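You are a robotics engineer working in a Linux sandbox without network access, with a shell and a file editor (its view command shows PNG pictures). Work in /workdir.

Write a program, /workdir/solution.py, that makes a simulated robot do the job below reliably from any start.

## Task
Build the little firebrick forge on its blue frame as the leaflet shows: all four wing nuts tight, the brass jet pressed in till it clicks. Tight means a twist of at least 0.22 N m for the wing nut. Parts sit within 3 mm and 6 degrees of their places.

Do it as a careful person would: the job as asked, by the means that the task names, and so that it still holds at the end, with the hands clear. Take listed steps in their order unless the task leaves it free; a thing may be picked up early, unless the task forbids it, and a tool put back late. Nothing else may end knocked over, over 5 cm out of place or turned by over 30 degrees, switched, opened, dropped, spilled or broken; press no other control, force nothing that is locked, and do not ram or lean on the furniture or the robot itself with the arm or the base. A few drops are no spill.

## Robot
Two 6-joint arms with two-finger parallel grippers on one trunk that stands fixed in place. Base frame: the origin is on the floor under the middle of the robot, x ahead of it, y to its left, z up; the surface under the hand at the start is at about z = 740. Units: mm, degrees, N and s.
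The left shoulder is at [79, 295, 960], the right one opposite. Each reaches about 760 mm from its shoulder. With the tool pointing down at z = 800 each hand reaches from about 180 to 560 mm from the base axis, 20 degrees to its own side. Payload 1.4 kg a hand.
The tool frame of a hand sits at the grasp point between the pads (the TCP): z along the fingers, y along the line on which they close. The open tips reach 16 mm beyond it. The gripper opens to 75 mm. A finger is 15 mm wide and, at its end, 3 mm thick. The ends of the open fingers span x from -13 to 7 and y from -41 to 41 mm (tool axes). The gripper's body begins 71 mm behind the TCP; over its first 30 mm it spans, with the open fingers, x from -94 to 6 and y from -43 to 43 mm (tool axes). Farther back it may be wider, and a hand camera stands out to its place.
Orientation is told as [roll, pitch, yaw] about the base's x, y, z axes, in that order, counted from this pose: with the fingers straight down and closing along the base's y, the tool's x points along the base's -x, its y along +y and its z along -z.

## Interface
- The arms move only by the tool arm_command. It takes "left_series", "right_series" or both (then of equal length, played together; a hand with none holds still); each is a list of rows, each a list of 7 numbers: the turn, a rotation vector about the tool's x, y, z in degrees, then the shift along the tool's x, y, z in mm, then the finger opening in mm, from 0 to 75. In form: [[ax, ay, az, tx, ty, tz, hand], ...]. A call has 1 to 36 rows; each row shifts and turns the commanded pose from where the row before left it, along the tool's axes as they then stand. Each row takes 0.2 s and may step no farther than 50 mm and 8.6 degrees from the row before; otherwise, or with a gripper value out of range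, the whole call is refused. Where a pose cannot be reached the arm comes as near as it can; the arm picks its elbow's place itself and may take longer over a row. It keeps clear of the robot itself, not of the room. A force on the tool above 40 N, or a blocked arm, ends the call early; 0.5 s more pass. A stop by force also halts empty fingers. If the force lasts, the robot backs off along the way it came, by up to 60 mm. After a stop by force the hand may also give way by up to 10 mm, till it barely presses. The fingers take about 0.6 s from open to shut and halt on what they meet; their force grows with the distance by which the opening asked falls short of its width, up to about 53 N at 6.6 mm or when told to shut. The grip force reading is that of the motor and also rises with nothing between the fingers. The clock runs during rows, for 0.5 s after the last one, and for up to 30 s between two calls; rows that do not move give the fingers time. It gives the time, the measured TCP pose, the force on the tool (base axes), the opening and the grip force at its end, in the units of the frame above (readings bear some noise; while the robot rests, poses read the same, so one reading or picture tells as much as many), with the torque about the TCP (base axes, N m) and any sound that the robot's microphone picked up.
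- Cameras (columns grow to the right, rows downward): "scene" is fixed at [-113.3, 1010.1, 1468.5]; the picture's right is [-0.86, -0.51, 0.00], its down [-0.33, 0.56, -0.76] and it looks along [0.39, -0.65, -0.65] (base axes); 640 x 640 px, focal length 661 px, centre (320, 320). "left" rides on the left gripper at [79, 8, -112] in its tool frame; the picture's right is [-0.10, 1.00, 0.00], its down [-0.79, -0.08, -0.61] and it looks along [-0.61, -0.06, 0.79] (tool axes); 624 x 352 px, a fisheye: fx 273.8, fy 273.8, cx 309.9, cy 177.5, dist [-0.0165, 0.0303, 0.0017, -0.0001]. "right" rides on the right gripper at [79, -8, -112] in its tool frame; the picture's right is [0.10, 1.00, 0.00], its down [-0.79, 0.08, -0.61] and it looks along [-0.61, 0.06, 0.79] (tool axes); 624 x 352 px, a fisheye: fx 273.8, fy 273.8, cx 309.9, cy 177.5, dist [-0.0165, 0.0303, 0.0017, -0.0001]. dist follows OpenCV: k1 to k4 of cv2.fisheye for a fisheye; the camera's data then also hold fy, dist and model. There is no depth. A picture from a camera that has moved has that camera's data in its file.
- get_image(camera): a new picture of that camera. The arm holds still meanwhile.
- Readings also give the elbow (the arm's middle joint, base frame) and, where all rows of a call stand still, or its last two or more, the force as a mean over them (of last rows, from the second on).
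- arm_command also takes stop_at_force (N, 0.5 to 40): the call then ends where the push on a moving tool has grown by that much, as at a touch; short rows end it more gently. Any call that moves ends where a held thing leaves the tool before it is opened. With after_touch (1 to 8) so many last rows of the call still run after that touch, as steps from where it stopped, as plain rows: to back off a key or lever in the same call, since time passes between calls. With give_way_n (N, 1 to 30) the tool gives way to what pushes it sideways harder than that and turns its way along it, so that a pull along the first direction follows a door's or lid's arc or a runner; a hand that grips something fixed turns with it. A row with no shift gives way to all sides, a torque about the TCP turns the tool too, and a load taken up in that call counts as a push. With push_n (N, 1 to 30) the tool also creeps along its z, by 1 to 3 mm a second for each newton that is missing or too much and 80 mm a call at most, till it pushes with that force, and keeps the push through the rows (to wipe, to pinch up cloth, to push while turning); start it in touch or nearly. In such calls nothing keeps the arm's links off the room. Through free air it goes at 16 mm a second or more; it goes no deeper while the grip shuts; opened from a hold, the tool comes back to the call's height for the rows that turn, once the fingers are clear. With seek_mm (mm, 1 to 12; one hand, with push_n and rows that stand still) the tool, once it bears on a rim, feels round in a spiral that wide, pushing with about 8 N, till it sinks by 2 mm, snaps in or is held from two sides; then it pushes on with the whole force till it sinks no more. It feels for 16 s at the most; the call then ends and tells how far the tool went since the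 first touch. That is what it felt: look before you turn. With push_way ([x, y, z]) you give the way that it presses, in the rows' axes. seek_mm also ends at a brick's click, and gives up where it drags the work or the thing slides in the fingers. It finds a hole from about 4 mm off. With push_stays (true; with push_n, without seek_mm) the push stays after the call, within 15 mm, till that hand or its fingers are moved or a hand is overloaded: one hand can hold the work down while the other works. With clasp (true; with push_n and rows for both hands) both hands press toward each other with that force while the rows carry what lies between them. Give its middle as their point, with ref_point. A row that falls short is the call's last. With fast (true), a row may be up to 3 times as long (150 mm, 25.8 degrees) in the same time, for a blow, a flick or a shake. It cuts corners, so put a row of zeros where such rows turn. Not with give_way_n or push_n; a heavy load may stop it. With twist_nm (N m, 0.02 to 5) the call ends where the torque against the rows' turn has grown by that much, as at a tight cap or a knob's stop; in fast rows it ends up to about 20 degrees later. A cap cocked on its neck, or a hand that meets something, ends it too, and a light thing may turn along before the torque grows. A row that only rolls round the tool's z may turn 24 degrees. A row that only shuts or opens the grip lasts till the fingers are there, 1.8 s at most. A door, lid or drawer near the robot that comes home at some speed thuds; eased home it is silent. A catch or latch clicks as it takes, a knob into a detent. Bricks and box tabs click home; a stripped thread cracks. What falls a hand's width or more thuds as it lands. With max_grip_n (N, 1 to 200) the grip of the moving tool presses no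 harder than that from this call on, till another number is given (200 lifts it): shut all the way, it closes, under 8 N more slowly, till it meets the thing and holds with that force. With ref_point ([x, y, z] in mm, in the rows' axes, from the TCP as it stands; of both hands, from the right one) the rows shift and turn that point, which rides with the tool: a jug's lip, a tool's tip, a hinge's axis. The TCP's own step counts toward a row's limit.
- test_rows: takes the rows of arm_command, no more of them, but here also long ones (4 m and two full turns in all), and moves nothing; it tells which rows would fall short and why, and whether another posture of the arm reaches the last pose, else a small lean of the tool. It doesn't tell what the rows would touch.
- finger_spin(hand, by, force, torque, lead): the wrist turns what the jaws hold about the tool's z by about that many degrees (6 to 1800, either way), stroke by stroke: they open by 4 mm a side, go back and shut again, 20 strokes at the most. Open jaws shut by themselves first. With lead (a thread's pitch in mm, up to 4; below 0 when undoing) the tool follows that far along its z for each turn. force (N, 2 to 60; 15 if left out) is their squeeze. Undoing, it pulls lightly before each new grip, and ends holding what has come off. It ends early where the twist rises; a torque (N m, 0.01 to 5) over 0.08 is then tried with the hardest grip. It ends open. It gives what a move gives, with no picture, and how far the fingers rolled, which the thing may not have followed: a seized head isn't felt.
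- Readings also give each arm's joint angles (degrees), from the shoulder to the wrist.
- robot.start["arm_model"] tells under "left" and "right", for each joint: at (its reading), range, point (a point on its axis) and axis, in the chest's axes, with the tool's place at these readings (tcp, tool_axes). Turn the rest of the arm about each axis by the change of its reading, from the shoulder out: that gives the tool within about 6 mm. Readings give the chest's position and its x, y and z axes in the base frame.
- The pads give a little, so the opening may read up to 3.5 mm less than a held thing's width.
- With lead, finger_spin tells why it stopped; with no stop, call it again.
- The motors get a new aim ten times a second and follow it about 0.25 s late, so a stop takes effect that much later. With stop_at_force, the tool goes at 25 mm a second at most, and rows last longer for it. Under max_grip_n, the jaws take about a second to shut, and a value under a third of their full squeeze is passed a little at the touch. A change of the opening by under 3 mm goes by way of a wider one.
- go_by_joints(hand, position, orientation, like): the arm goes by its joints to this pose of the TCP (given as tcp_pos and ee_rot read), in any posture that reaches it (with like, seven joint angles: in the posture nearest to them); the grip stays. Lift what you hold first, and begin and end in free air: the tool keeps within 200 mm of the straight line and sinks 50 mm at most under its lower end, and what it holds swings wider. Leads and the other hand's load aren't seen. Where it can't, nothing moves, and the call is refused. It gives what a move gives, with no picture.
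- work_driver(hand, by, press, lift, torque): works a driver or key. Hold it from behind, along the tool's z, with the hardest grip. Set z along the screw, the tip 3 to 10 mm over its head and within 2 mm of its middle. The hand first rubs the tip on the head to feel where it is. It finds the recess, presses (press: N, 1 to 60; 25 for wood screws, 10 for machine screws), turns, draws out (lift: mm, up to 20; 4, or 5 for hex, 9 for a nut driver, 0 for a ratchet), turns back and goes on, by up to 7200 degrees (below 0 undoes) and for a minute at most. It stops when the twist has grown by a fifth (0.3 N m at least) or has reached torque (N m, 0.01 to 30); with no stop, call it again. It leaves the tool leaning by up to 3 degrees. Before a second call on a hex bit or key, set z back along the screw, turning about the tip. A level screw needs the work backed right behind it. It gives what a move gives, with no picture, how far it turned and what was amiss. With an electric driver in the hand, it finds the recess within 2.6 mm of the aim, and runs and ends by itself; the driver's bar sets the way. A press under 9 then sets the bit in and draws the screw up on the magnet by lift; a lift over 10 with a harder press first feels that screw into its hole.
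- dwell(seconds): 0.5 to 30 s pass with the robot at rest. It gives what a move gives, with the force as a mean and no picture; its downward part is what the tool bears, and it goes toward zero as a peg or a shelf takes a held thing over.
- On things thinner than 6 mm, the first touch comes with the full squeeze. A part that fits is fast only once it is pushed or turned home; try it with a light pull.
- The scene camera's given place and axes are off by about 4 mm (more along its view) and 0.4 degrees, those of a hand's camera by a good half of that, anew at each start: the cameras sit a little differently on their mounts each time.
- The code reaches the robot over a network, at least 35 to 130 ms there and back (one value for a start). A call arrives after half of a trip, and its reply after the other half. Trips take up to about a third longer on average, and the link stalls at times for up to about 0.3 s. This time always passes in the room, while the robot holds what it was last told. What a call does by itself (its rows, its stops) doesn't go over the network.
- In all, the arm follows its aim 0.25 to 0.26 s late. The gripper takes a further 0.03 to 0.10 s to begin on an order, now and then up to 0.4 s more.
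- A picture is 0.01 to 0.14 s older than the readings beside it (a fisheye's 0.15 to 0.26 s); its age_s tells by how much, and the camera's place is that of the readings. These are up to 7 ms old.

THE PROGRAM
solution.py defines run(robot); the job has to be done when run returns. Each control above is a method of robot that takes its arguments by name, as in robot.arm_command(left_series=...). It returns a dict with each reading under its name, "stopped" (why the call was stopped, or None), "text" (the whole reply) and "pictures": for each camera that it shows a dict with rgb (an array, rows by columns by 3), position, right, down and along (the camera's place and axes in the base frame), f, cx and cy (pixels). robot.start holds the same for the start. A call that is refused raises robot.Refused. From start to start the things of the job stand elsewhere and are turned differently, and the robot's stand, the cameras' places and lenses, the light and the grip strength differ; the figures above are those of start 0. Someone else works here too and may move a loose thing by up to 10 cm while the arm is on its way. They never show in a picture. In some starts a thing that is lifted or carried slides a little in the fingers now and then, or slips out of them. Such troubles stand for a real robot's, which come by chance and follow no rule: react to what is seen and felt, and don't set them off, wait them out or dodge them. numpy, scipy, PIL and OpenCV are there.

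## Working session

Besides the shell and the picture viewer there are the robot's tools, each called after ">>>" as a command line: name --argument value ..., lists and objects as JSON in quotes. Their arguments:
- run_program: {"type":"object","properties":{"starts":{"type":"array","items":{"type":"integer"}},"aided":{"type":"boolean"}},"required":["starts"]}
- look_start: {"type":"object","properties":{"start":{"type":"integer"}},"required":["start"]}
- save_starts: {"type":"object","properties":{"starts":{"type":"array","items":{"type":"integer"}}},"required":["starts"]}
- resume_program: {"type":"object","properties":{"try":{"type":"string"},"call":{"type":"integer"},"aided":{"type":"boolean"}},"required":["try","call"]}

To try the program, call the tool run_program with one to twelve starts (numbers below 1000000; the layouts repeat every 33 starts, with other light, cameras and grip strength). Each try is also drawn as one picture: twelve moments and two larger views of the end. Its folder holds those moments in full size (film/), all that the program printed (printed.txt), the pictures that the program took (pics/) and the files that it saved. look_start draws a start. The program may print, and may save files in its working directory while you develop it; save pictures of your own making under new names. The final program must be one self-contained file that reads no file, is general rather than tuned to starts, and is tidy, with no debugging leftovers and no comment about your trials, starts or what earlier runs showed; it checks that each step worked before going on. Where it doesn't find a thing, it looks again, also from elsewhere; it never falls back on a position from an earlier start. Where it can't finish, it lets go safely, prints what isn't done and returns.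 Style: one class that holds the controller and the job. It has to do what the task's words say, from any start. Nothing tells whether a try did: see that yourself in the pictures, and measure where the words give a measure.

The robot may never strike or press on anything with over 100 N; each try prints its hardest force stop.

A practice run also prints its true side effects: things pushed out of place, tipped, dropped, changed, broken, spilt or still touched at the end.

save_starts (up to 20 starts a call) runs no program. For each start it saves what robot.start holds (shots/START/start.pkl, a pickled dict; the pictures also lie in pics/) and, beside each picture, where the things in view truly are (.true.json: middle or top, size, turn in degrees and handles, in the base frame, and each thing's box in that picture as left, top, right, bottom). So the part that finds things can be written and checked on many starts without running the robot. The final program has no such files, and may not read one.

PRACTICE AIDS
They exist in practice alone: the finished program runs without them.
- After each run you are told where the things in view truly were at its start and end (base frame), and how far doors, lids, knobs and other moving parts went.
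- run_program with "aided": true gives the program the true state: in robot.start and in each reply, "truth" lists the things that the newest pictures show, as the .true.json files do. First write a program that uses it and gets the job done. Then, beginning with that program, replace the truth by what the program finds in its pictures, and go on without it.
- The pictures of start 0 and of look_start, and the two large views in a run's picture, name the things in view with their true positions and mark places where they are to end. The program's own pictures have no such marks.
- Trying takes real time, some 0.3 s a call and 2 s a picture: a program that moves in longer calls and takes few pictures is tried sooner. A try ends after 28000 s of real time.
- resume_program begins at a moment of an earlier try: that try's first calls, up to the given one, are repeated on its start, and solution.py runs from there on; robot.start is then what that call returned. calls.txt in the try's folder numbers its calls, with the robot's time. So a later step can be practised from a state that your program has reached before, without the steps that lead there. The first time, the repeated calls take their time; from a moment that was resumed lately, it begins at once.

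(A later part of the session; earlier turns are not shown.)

```bash
cd /workdir; ls src dev; wc -l src/*.py
```

```text
dev:
__pycache__
ed.py
ex.py
ex2.py
fake.py
harness.py
kin.py
lg.sh
lib.py
mk.py
ov.py
pfit.py
plot.py
shapefit.py
sim.py
sims.sh
survey_rec.py
trk.py
view.py
vis0.py
x_a.py
x_b.py
x_fine.py
x_fric.py
x_lim.py
x_ramp.py
x_tw.py

src:
a_geom.py
b_shapes.py
c_parts.py
d_pictures.py
e_filter.py
f_find.py
g_move.py
h_plan.py
i_handle.py
j_job.py
  219 src/a_geom.py
  166 src/b_shapes.py
  144 src/c_parts.py
  204 src/d_pictures.py
  272 src/e_filter.py
  200 src/f_find.py
  220 src/g_move.py
  108 src/h_plan.py
  193 src/i_handle.py
  152 src/j_job.py
 1878 total
```

```bash
cd /workdir; cat src/a_geom.py src/b_shapes.py src/c_parts.py
```

```text
"""Builds the firebrick forge with two soft arms and their hand cameras.

The arms' readings are off by several degrees, so one Kalman filter estimates the errors of both
arms together with the poses of all parts, by fitting the parts' edges in every picture.
Lengths are in mm and joint angles in degrees; a pose is a 4 x 4 matrix.
"""
import itertools
from types import SimpleNamespace

import cv2
import numpy as np

cv2.setNumThreads(1)

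HANDS = ('left', 'right')
EX, EY, EZ = np.eye(3)
DEG = np.pi / 180
Record = type('Record', (SimpleNamespace,), dict(__eq__=object.__eq__, __hash__=object.__hash__))


# ---------------------------------------------------------------- poses

def norm(v):
    return np.sqrt((np.asarray(v) ** 2).sum(-1))


def unit(v):
    return v / (norm(v)[..., None] + 1e-12)


def wrap(angle, period=360):
    return (angle + period / 2) % period - period / 2


def shift(x=0., y=0., z=0.):
    T = np.tile(np.eye(4), np.broadcast(x, y, z).shape + (1, 1))
    T[..., 0, 3], T[..., 1, 3], T[..., 2, 3] = x, y, z
    return T


def turn(axis, angle):
    """Turn by angle (one or many) about the axis 'x', 'y' or 'z'."""
    i = ('xyz'.index(axis) + 1) % 3
    j = (i + 1) % 3
    c, s = np.cos(np.radians(angle)), np.sin(np.radians(angle))
    T = np.tile(np.eye(4), np.shape(angle) + (1, 1))
    T[..., i, i], T[..., i, j], T[..., j, i], T[..., j, j] = c, -s, s, c
    return T


def inverse(T):
    out = np.array(T)
    out[..., :3, :3] = np.swapaxes(T[..., :3, :3], -1, -2)
    out[..., :3, 3] = -(out[..., :3, :3] @ T[..., :3, 3:])[..., 0]
    return out


def apply(T, points):
    """The points as moved by one pose, or by each of a stack of poses."""
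    if T.ndim == 2:
        return points @ T[:3, :3].T + T[:3, 3]
    return points @ np.swapaxes(T[..., :3, :3], -1, -2) + T[..., None, :3, 3]


def motion(step):
    """The pose given by a shift and a rotation vector in radians."""
    T = shift(*step[:3])
    T[:3, :3] = cv2.Rodrigues(np.array(step[3:], float))[0]
    return T


def step_between(A, B):
    """Shift and rotation vector, in A's axes, that lead from pose A to pose B."""
    D = inverse(A) @ B
    return np.r_[D[:3, 3], cv2.Rodrigues(D[:3, :3])[0].ravel()]


def skew(v):
    return np.array([[0, -v[2], v[1]], [v[2], 0, -v[0]], [-v[1], v[0], 0]])


def adjoint(T):
    """Carries a small motion from T's own axes into the axes that T is given in."""
    A = np.zeros((6, 6))
    A[:3, :3] = A[3:, 3:] = T[:3, :3]
    A[:3, 3:] = skew(T[:3, 3]) @ T[:3, :3]
    return A


def heading(T):
    return np.degrees(np.arctan2(T[1, 0] - T[0, 1], T[0, 0] + T[1, 1]))


def lean(T):
    return np.degrees(np.arccos(np.clip(T[2, 2], -1, 1)))


def line(A, B, pace=10.):
    """Poses on the straight way from A (left out) to B, at most pace apart."""
    step = step_between(A, B)
    n = int(max(norm(step[:3]), 250 * norm(step[3:])) / pace) + 1
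    return np.array([A @ motion(step * k / n) for k in range(1, n + 1)])


def course(*corners):
    """Shifts along a way that leads from nought through these corners."""
    corners = shift(*np.transpose([(0, 0, 0), *corners]))
    return np.vstack([corners[:1], *(line(A, B, 14.) for A, B in zip(corners, corners[1:]))])


# ---------------------------------------------------------------- the arms

DOWN = np.diag([-1., 1., -1., 1.])
SHOULDER, UPPER_ARM, FOREARM, WRIST_LINK = 20., 264., (245., 60.), 74.
WRIST_TO_TCP = shift(-44., 0, -166.3) @ DOWN
JOINT_LOW = np.array([-100., -60., 8., -81., -81., -116.])
JOINT_HIGH = np.array([100., 118., 175., 82., 81., 116.])
STIFFNESS = np.array([80., 80., 80., 40., 10., 10.]) * DEG      # N m per degree
FRICTION = np.array([.25, .9, .4, .3, .35, .35])                # degrees that a moving joint trails


def link_poses(base, q):
    q = np.moveaxis(np.asarray(q, float), -1, 0)
    links = [shift(*base) @ turn('z', q[0])]
    for link in (shift(SHOULDER) @ turn('y', q[1]),
                 shift(z=UPPER_ARM) @ turn('y', q[2] - 90),
                 shift(FOREARM[0], 0, FOREARM[1]) @ turn('y', q[3] - 90),
                 shift(z=-WRIST_LINK) @ turn('x', q[4]),
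                 turn('z', q[5])):
        links.append(links[-1] @ link)
    return links


def forward(base, q, joints=False):
    """Tool poses at the joint angles q; with joints, also a point on each axis and the axes."""
    links = link_poses(base, q)
    tool = links[-1] @ WRIST_TO_TCP
    if not joints:
        return tool
    points = np.stack([T[..., :3, 3] for T in links], -2)
    axes = np.stack([T[..., :3, k] for T, k in zip(links, (2, 1, 1, 1, 0, 2))], -2)
    return tool, points, axes


def backward(base, T):
    """Joint angles for tool poses, and by how many degrees they keep off the nearest limit."""
    W = T @ inverse(WRIST_TO_TCP)
    x, y, z = np.moveaxis(W[..., :3, 3] - base, -1, 0)
    bearing = np.degrees(np.arctan2(y, x))
    M = turn('z', -bearing) @ W
    pitch = np.arctan2(M[..., 0, 2], M[..., 2, 2])
    out = np.hypot(x, y) - SHOULDER + WRIST_LINK * np.sin(pitch)
    up = z + WRIST_LINK * np.cos(pitch)
    forearm = np.hypot(*FOREARM)
    cos_bend = (out ** 2 + up ** 2 - UPPER_ARM ** 2 - forearm ** 2) / (2 * UPPER_ARM * forearm)
    bend = np.arccos(np.clip(cos_bend, -1, 1))
    inner = np.arctan2(forearm * np.sin(bend), UPPER_ARM + forearm * np.cos(bend))
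    shoulder = np.degrees(np.arctan2(out, up) - inner)
    elbow = np.degrees(bend + np.arctan2(FOREARM[1], FOREARM[0]))
    q = np.stack([bearing, shoulder, elbow, np.degrees(pitch) + 180 - shoulder - elbow,
                  -np.degrees(np.arcsin(np.clip(M[..., 1, 2], -1, 1))),
                  np.degrees(np.arctan2(M[..., 1, 0], M[..., 1, 1]))], -1)
    spare = np.minimum(q - JOINT_LOW, JOINT_HIGH - q).min(-1)
    return q, np.minimum(spare, (np.degrees(bend) - 12) / 2)


def jacobian(base, q):
    """Motion of the tool, in its own axes, for one degree at each joint."""
    T, points, axes = forward(base, q, joints=True)
    R = T[:3, :3]
    return np.vstack([(np.cross(axes, T[:3, 3] - points) @ R).T, (axes @ R).T]) * DEG


def joint_torques(base, q, point, force):
    """Torques in N m that a force at a point puts on the joints."""
    _, points, axes = forward(base, q, joints=True)
    return (np.cross(point - points, force) * axes).sum(1) / 1000


def own_weight_torques(base, q):
    T, points, axes = forward(base, q, joints=True)
    masses = ((1.3, points[1:3].mean(0)), (1., points[2:4].mean(0)),
              (.45, points[4] + 40 * axes[4]), (.4, points[5] + 35 * T[:3, 2]),
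              (.6, points[5] + 75 * T[:3, 2]))
    torques = np.zeros(6)
    for n, (mass, centre) in enumerate(masses, 2):
        arm = centre - points[:n]
        torques[:n] += mass * 9.81e-3 * (arm[:, 0] * axes[:n, 1] - arm[:, 1] * axes[:n, 0])
    return torques


def tool_pose(base, bearing, reach, z, tilt=0., roll=0.):
    """A tool pose told from the arm's first axis; tilt leans the fingers outward."""
    return (shift(base[0], base[1], z) @ turn('z', bearing) @ shift(reach)
            @ turn('y', -tilt) @ turn('z', roll) @ DOWN)


def eased(path, pace, least=2, swing=8.2):
    """Joint angles for each row on a way through the path, with a soft start and end."""
    poses = forward((0, 0, 0), path)
    steps = np.array([step_between(A, B) for A, B in zip(poses, poses[1:])])
    costs = np.r_[0, np.cumsum(np.maximum(norm(steps[:, :3]) / pace,
                                          norm(steps[:, 3:]) / DEG / min(pace / 2, swing)) + 1e-9)]
    for rows in itertools.count(least):
        speeds = np.minimum(np.minimum(np.arange(rows), np.arange(rows)[::-1]) * .35 + .2, 1)
        if speeds.sum() > costs[-1]:
            marks = np.cumsum(speeds) / speeds.sum() * costs[-1]
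            return np.array([np.interp(marks, costs, angles) for angles in np.transpose(path)]).T


def cheapest_way(costs):
    """The nodes on the cheapest way from node 0 to node 1, or None."""
    left = np.where(np.arange(len(costs)) == 1, 0, np.inf)
    for _ in range(5):
        left = np.minimum(left, (costs + left).min(1))
    way = [0]
    while way[-1] != 1 and left[0] < np.inf:
        way.append(int((costs[way[-1]] + left).argmin()))
    return way if len(way) > 1 else None


# ---------------------------------------------------------------- shapes
# A solid is a row: round or not, z from, z to, then middle x, y and half sizes x, y at both ends.

def block(x, y, z, top=None):
    """A box over the ranges x, y and z; top gives other x and y ranges for its end at z[1]."""
    ends = [[(a[0] + a[1]) / 2, (b[0] + b[1]) / 2, abs(a[1] - a[0]) / 2, abs(b[1] - b[0]) / 2]
            for a, b in ((x, y), top or (x, y))]
    return [[0, *z, *ends[0], *ends[1]]]


def cuboid(length, width, height):
    return block((-length / 2, length / 2), (-width / 2, width / 2), (0, height))


def lathe(*profile, x=0., y=0.):
    """A turned body; the profile lists (radius, z)."""
    return [[1, z0, z1, x, y, r0, r0, x, y, r1, r1]
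            for (r0, z0), (r1, z1) in zip(profile, profile[1:]) if z1 > z0]


def circle(radius, z, x=0., y=0.):
    a = np.linspace(0, 2 * np.pi, 41)
    return np.c_[x + radius * np.cos(a), y + radius * np.sin(a), np.full(len(a), z)]


def creases(solid):
    """The sharp edges of a solid, as lines through points."""
    ends = ((solid[1], *solid[3:7]), (solid[2], *solid[7:11]))
    if solid[0]:
        return [circle(r, z, x, y) for z, x, y, r, _ in ends]
    corners = ((1, 1), (-1, 1), (-1, -1), (1, -1), (1, 1))
    rims = [np.array([(x + i * a, y + j * b, z) for i, j in corners]) for z, x, y, a, b in ends]
    return rims + [np.array(pair) for pair in zip(rims[0][:4], rims[1][:4])]


def beads(path, spacing):
    """Evenly spread points on a line, each with the piece of line that it stands for."""
    out = []
    for a, b in zip(path[:-1], path[1:]):
        n = max(int(norm(b - a) / spacing), 1)
        out.append(np.c_[a + (np.arange(n)[:, None] + .5) / n * (b - a),
                         np.tile((b - a) / n, (n, 1))])
    return np.vstack(out)


def shape(*pieces, marks=(), outline=None, spacing=1., **facts):
    """Pieces are (colour, solids); marks are further edges; outline replaces the solids' edges."""
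    solids = np.array([solid for _, part in pieces for solid in part], float)
    colours = np.array([list(COLOURS).index(colour) for colour, part in pieces for _ in part])
    paths = [(colours[0], np.array(path, float)) for path in (outline or marks)]
    if not outline:
        paths += [(c, path) for c, solid in zip(colours, solids) for path in creases(solid)]
    paths = {path.tobytes(): (c, beads(path, spacing)) for c, path in paths}.values()
    edges = np.vstack([np.c_[found, np.full(len(found), c)] for c, found in paths])
    corners = [np.vstack(creases(solid)) for solid in solids]
    middles = np.array([(c.min(0) + c.max(0)) / 2 for c in corners])
    low, high = np.vstack(corners).min(0), np.vstack(corners).max(0)
    wires = [path for solid in solids for path in creases(solid)]
    wires += [path for solid in solids if solid[0] for path in np.stack(creases(solid), 1)[::5]]
    return Record(solids=solids, colours=colours, edges=edges, middles=middles, low=low, high=high,
                  radii=np.array([norm(c - m).max() for c, m in zip(corners, middles)]),
                  centre=(low + high) / 2, radius=norm(high - low) / 2,
                  hull=thinned(np.vstack([beads(path, spacing)[:, :3] for path in wires]),
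                               5 * spacing), **facts)


def thinned(points, spacing):
    """Some of the points, the outermost first, so that none is farther than spacing from them."""
    gap = norm(points - points.mean(0)) + 1e4
    chosen = []
    while gap.max() > spacing:
        chosen.append(points[gap.argmax()])
        gap = np.minimum(gap, norm(points - chosen[-1]))
    return np.array(chosen)


def section(solids, z):
    """Middle and half sizes of the solids at the heights z."""
    part = np.clip((z - solids[..., 1]) / (solids[..., 2] - solids[..., 1]), 0, 1)[..., None]
    cut = solids[..., 3:7] + part * (solids[..., 7:] - solids[..., 3:7])
    return cut[..., :2], cut[..., 2:]


def distance(solids, points):
    """Distance of the points from the nearest of the solids, below zero inside."""
    nearest = np.inf
    for solid in solids:
        middle, half = section(solid, points[..., 2])
        off = np.abs(points[..., :2] - middle)
        if solid[0]:
            side = norm(off) - half[..., 0]
        else:
            side = norm(np.maximum(off - half, 0)) + np.minimum((off - half).max(-1), 0)
        end = np.maximum(solid[1] - points[..., 2], points[..., 2] - solid[2])
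        nearest = np.minimum(nearest, np.hypot(np.maximum(side, 0), np.maximum(end, 0))
                             + np.minimum(np.maximum(side, end), 0))
    return nearest


def pierces(solids, a, b, grow):
    """Whether each stretch from a to b runs through its solid, grown by that much."""
    rise = b[:, 2] - a[:, 2] + 1e-9
    cuts = np.sort([(solids[:, 1] - grow - a[:, 2]) / rise,
                    (solids[:, 2] + grow - a[:, 2]) / rise], 0).clip(0, 1)
    ends = a + cuts[..., None] * (b - a)
    middle, half = section(solids, ends[..., 2])
    off, half = ends[..., :2] - middle, half + grow[:, None]
    over = np.concatenate([off - half, -off - half], -1)
    crossing = over[0] / (over[0] - over[1] + 1e-9)
    in_box = (~(over > 0).all(0).any(1) & (np.where(over[0] > 0, crossing, 0).max(1)
                                           < np.where(over[1] > 0, crossing, 1).min(1)))
    way, widening = off[1] - off[0], half[1, :, 0] - half[0, :, 0]
    square = (way ** 2).sum(1) - widening ** 2
    slope = (way * off[0]).sum(1) - widening * half[0, :, 0]
    part = np.where(square > 1e-9, -slope / np.maximum(square, 1e-9), square + 2 * slope < 0)
    part = part.clip(0, 1)
    in_cone = norm(off[0] + part[:, None] * way) < half[0, :, 0] + part * widening
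    return (cuts[0] < cuts[1]) & np.where(solids[:, 0] > 0, in_cone, in_box)


def hidden(points, bodies):
    """Which points lie behind any of the bodies (shape, pose, growth), seen from the origin."""
    out = np.zeros(len(points), bool)
    counts = [len(form.solids) for form, _, _ in bodies]
    poses = np.repeat([T for _, T, _ in bodies], counts, 0)
    grow = np.repeat([g for _, _, g in bodies], counts)
    solids, middles, radii = (np.concatenate([getattr(form, name) for form, _, _ in bodies])
                              for name in ('solids', 'middles', 'radii'))
    middles = apply(poses, middles[:, None])[:, 0]
    along = (unit(points) @ middles.T).clip(0, None)
    ray, k = np.nonzero(((middles ** 2).sum(1) - along ** 2 < (radii + 2 * np.abs(grow)) ** 2)
                        & (along - radii < norm(points)[:, None]))
    back = inverse(poses)[k]
    ends = apply(back, points[ray, None])[:, 0]
    out[ray[pierces(solids[k], back[:, :3, 3], ends, grow[k])]] = True
    return out


def contours(form, eye):
    """The edges of a shape, with the outlines of its round solids as seen from the eye."""
    found = [form.edges]
    for (is_round, z0, z1, x, y, r0, *_, r1), colour in zip(form.solids, form.colours):
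        if not is_round:
            continue
        cosine = (r0 + (r1 - r0) * (eye[2] - z0) / (z1 - z0)) / (norm(eye[:2] - (x, y)) + 1e-9)
        for side in (1, -1) if abs(cosine) < 1 else ():
            a = np.arctan2(eye[1] - y, eye[0] - x) + side * np.arccos(cosine)
            ends = [(x + r * np.cos(a), y + r * np.sin(a), z) for r, z in ((r0, z0), (r1, z1))]
            points = beads(np.array(ends), 1.)
            found.append(np.c_[points, np.full(len(points), colour)])
    return np.vstack(found)


def gaps(form, poses, other, pose, far):
    """Distance between a shape at each of the poses and another shape, told up to far."""
    between = inverse(pose) @ poses
    out = np.full(len(poses), far)
    near = np.flatnonzero(distance(other.solids, apply(between, form.centre[None]))[:, 0]
                          < form.radius + far)
    if len(near):
        out[near] = np.minimum(
            distance(other.solids, apply(between[near], form.hull)).min(1),
            distance(form.solids, apply(inverse(between[near]), other.hull)).min(1))
    return np.minimum(out, far)


# ---------------------------------------------------------------- the parts

# A tone is brightness, redness and blueness: logarithms, taken against the table's wood.
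# A colour is how common it is, how much it scatters, and its tones from shade to full light.
COLOURS = {
    'wood': (4, 1, [(-1, .02, 0), (0, 0, 0), (.3, -.01, 0)]),
    'pale': (1, 1, [(-.4, -.07, .06), (.1, -.09, .09), (.9, -.16, .18), (.6, -.19, .25)]),
    'orange': (1, 1.1, [(-.7, .19, -.07), (-.3, .15, 0), (.3, .07, .07), (.75, .03, .11)]),
    'blue': (1, 2, [(-1.2, -.4, .45), (-.2, -.42, .48), (.3, -.42, .48)]),
    'grey': (1, 1.1, [(-.8, -.06, .13), (-.1, -.13, .24), (.3, -.17, .29), (.9, -.19, .3)]),
    'red': (1, 3, [(-1.8, .68, 0), (0, .56, .15)]),
    'brass': (1, 2.2, [(-1, .22, -.75), (-.45, .12, -.6), (0, .05, -.42), (.7, -.06, -.35)]),
    'teak': (2, 1, [(-.6, .11, -.1), (-.1, .07, -.04), (.2, .06, -.04)]),
    'black': (1, 1.5, [(-2, 0, .1), (-1.2, .02, .08), (-.75, -.08, .2)]),
}
TABLE_Z, TABLE_DEPTH, TABLE_LENGTH = 740., 710., 1310.
PLATE_TOP, STUD_TOP = 20., 164.
STUDS = [(x, y) for y in (55., -55.) for x in (82., -82.)]

# period: the turn after which a shape looks the same; heights: where its colour is looked for.
SHAPES = {
    'frame': shape(('blue', block((-95.2, 95.2), (-90.1, 90.1), (15.6, PLATE_TOP))
                    + block((76, 78.7), (-85.6, 85.6), (PLATE_TOP, 26.5))
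                    + block((-78.7, -76), (-85.6, 85.6), (PLATE_TOP, 26.5))
                    + block((-77.5, 77.5), (84.2, 86.6), (PLATE_TOP, 38.8))),
                   ('grey', [lathe((3.9, PLATE_TOP), (3.9, STUD_TOP), x=x, y=y)[0]
                             for x, y in STUDS]),
                   spacing=2., period=360, heights=(18, 35), weight=19),
    'leaflet': shape(('pale', block((-2.6, 154), (-211, 211), (0, 266.8), ((151.1, 154), (-211, 211)))),
                     outline=[[(0, -211.3, 4.7), (151, -211.3, 266.8), (151, 211.3, 266.8),
                               (0, 211.3, 4.7), (0, -211.3, 4.7)]], spacing=4., period=360),
    'flat': shape(('pale', cuboid(150.2, 55.3, 32)),
                  spacing=1.5, period=180, heights=(10, 30), weight=1.6),
    'bored': shape(('pale', cuboid(150.2, 55.4, 32)), marks=[circle(15.3, 32)],
                   spacing=1.5, period=180, heights=(10, 30), weight=1.5),
    'long': shape(('orange', cuboid(165, 38, 57)),
                  spacing=1.5, period=180, heights=(8, 54), weight=2.1),
    'short': shape(('orange', cuboid(70, 38, 56)),
                   spacing=1.5, period=180, heights=(8, 53), weight=.9),
    'bar': shape(('grey', cuboid(194.6, 24.7, 10)), marks=[circle(5, 10, 82), circle(5, 10, -82)],
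                 spacing=1.5, period=180, heights=(7,), weight=3.6),
    'bell': shape(('red', lathe((14.8, 0), (14.8, 21), (24.9, 36), (24.9, 50.2))),
                  marks=[circle(21.9, 50.2)], period=0, heights=(10, 46), weight=.5),
    'nozzle': shape(('grey', lathe((14.6, 0), (14.6, 25.7), (20.1, 25.7), (20.1, 29.3),
                                   (14, 29.3), (14, 46.7))),
                    marks=[circle(11.2, 46.7)], period=0, heights=(10, 27, 43), weight=1.),
    'pipe': shape(('black', lathe((10.5, 0), (10.5, 85))), marks=[circle(7.7, 85)],
                  period=0, heights=(8, 42, 77), weight=1.),
    'rest': shape(('teak', cuboid(110, 49.6, 12) + lathe((9, 12), (9, 28), x=-30)
                   + lathe((9, 12), (9, 28), x=30)), period=180, heights=(10,)),
    'jet': shape(('brass', lathe((2.7, 0), (2.7, 12.3), (7.7, 12.3), (7.7, 28.2),
                                 (3.3, 28.2), (3.3, 42.4))),
                 spacing=.7, period=0, heights=(6, 21, 38), weight=.3),
    'nut': shape(('grey', lathe((7, 0), (7, 9.2))
                  + block((6, 10), (-1.6, 1.6), (3, 16), top=((13, 18), (-1.6, 1.6)))
                  + block((-10, -6), (-1.6, 1.6), (3, 16), top=((-18, -13), (-1.6, 1.6)))),
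                 marks=[circle(4.1, 9.2)], spacing=.7, period=180, heights=(7.5, 14.5), weight=.15),
}
COUNTS = {kind: {'flat': 5, 'long': 2, 'bar': 2, 'nut': 4}.get(kind, 1) for kind in SHAPES}


def place(kind, x, y, z, depth, *entry, gap=0.):
    """A place in the frame's axes. A part comes in by the corners of entry, the last one first,
    and goes depth deep between guides, onto a stud or into a socket. A brick is set down gap
    beside its place, to leave room for a finger, and is then pushed home."""
    return Record(kind=kind, pose=shift(x, y, z) @ turn('z', 90 * (kind == 'long')),
                  depth=depth, entry=np.array(entry or [(0, 0, depth + 18)]), gap=gap)


PLACES = [place('flat', 0, 55.3, 20, 7, (0, -3, 13), (0, -41, 15), gap=-1),
          place('flat', 0, 0, 20, 7, (0, -3, 14), (0, -3, 42), gap=-10.5),
          place('flat', 0, -55.3, 20, 7, (0, -3, 14), (0, -14, 42), gap=-10.5),
          place('long', 56, 0, 52, 0, (0, 0, 7), (-16, 0, 16)),
          place('long', -56, 0, 52, 0, (0, 0, 7), (16, 0, 16), (20, 0, 66)),
          place('short', 0, 63.5, 52, 57), place('bored', 0, 0, 109, 0),
          place('flat', 0, 55.3, 109, 0, (0, 0, 9), (0, 30, 14), gap=10.5),
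          place('flat', 0, -55.3, 109, 0, (0, 0, 9), (0, -30, 14), gap=-10.5),
          place('bar', 0, 55, 141, 23), place('bar', 0, -55, 141, 23),
          *[place('nut', x, y, 151, 13) for x, y in STUDS],
          place('nozzle', 0, 0, 115.3, 25.7), place('pipe', 0, 0, 144, 18),
          place('bell', 0, 0, 209, 20), place('jet', 0, 0, 247, 12.3)]
FORGE = shape(('blue', cuboid(200, 180, 170) + lathe((25, 170), (25, 290))), spacing=3.)

# Sections of a finger in the tool's axes: z, far x, near x, inner y, outer y.
FINGER = np.array([(-64, -94, 8, 2.8, 26), (-53, -94, 8, 2.8, 26), (-35.3, -54, 7.3, 2.8, 16.8),
                   (-12.3, -30.3, 6.8, .7, 7.7), (.7, -18, 6.5, -.1, 5.5), (16.5, -4.9, 6.2, 0, 2.9)])


def finger(side):
    cuts = FINGER * (1, 1, 1, side, side)
    solids = [block(a[1:3], a[3:], (a[0], b[0]), top=(b[1:3], b[3:]))[0]
              for a, b in zip(cuts, cuts[1:])]
    z, far, near, inner, outer = cuts[2:].T
    return shape(('black', solids), outline=[[*zip(far, inner, z), (near[-1], 0, z[-1]),
                                              *np.c_[near, outer, z][::-1]]])


FINGERS = {side: finger(side) for side in (1, -1)}
PALM = shape(('black', block((-96, 12), (-45, 45), (-90, -62)) + lathe((30, -200), (30, -90), x=-44)),
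             spacing=3.)
CAMERA_ARM = shape(('black', block((-16, 72), (-12, 12), (-127, -117))
                    + block((71, 99), (-19, 19), (-134, -106))), spacing=3.)
ARM_LINKS = [shape(('black', solids), spacing=10.) for solids in (
    lathe((45, -90), (45, 300)),
    block((-45, 280), (-40, 40), (-35, 100)),
    block((-35, 95), (-40, 40), (-110, 35)))]
CAMERA = {'left': motion([79.3, 7.6, -111.3, *np.radians([-28.44, -31.38, 91.78])]),
          'right': motion([79.3, -7.6, -111.3, *np.radians([-30.56, -27.72, 81.11])])}
TRUNK = shape(('black', block((-90, 160), (-468, 468), (817, 900)) + lathe((50, 892), (70, 1500), x=-20)
               + lathe((55, 892), (55, 1020), x=60, y=300) + lathe((55, 892), (55, 1020), x=60, y=-300)),
              spacing=30.)
SLAB = shape(('wood', block((-2e3, 2e3), (-2e3, 2e3), (-2e3, 0))), spacing=1e3)

FINGERTIP = np.array([.6, 0, 16.5])


def holds(width, rise, heights, tilts, alongs=(0,), every=180):
    """Ways to hold a part: where the fingertips are on it, and how the hand leans."""
    height, tilt, along = np.array(list(itertools.product(heights, tilts, alongs)), float).T
    poses = (shift(along, 0, height + 5.6 * np.abs(np.sin(tilt * DEG))) @ turn('y', -tilt) @ DOWN
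             @ shift(*-FINGERTIP))
    return Record(width=width, rise=rise, way=course(rise * EZ), poses=poses,
                  headings=turn('z', np.arange(0, 360, every)),
                  merits=-((tilt - 15) / 22) ** 2 - (along / 25) ** 2 - (height - heights[0]) / 4)


BRICK_TILTS, BRICK_SPOTS = range(-26, 65, 9), (-64, -48, -36, -24, -12, 0, 16, 32)
ROUND_TILTS = (0, 10, 20, 28, 36, 44, 52, 60, 68)
HOLDS = {
    'flat': holds(55, 30, (16, 22.5), BRICK_TILTS, BRICK_SPOTS),
    'bored': holds(55, 30, (16,), BRICK_TILTS, BRICK_SPOTS),
    'long': holds(38, 34, (35, 43), BRICK_TILTS, BRICK_SPOTS),
    'short': holds(38, 32, (36, 42), BRICK_TILTS, (-22, -11, 0, 12)),
    'bar': holds(24.7, 26, (3.2,), range(-16, 33, 8)),
    'nut': holds(14, 32, (2,), (-14, -6, 4, 14, 22, 30, 40)),
    'push': holds(0, 28, (17,), BRICK_TILTS),
    'stud': holds(8, 46, (132,), ROUND_TILTS, every=20),
    'nozzle': holds(28, 32, (32,), ROUND_TILTS, every=20),
    'pipe': holds(21, 46, (55,), ROUND_TILTS, every=20),
    'bell': holds(49.8, 34, (33,), ROUND_TILTS, every=20),
    'jet': holds(15, 44, (15.5,), ROUND_TILTS, every=20),
}
```

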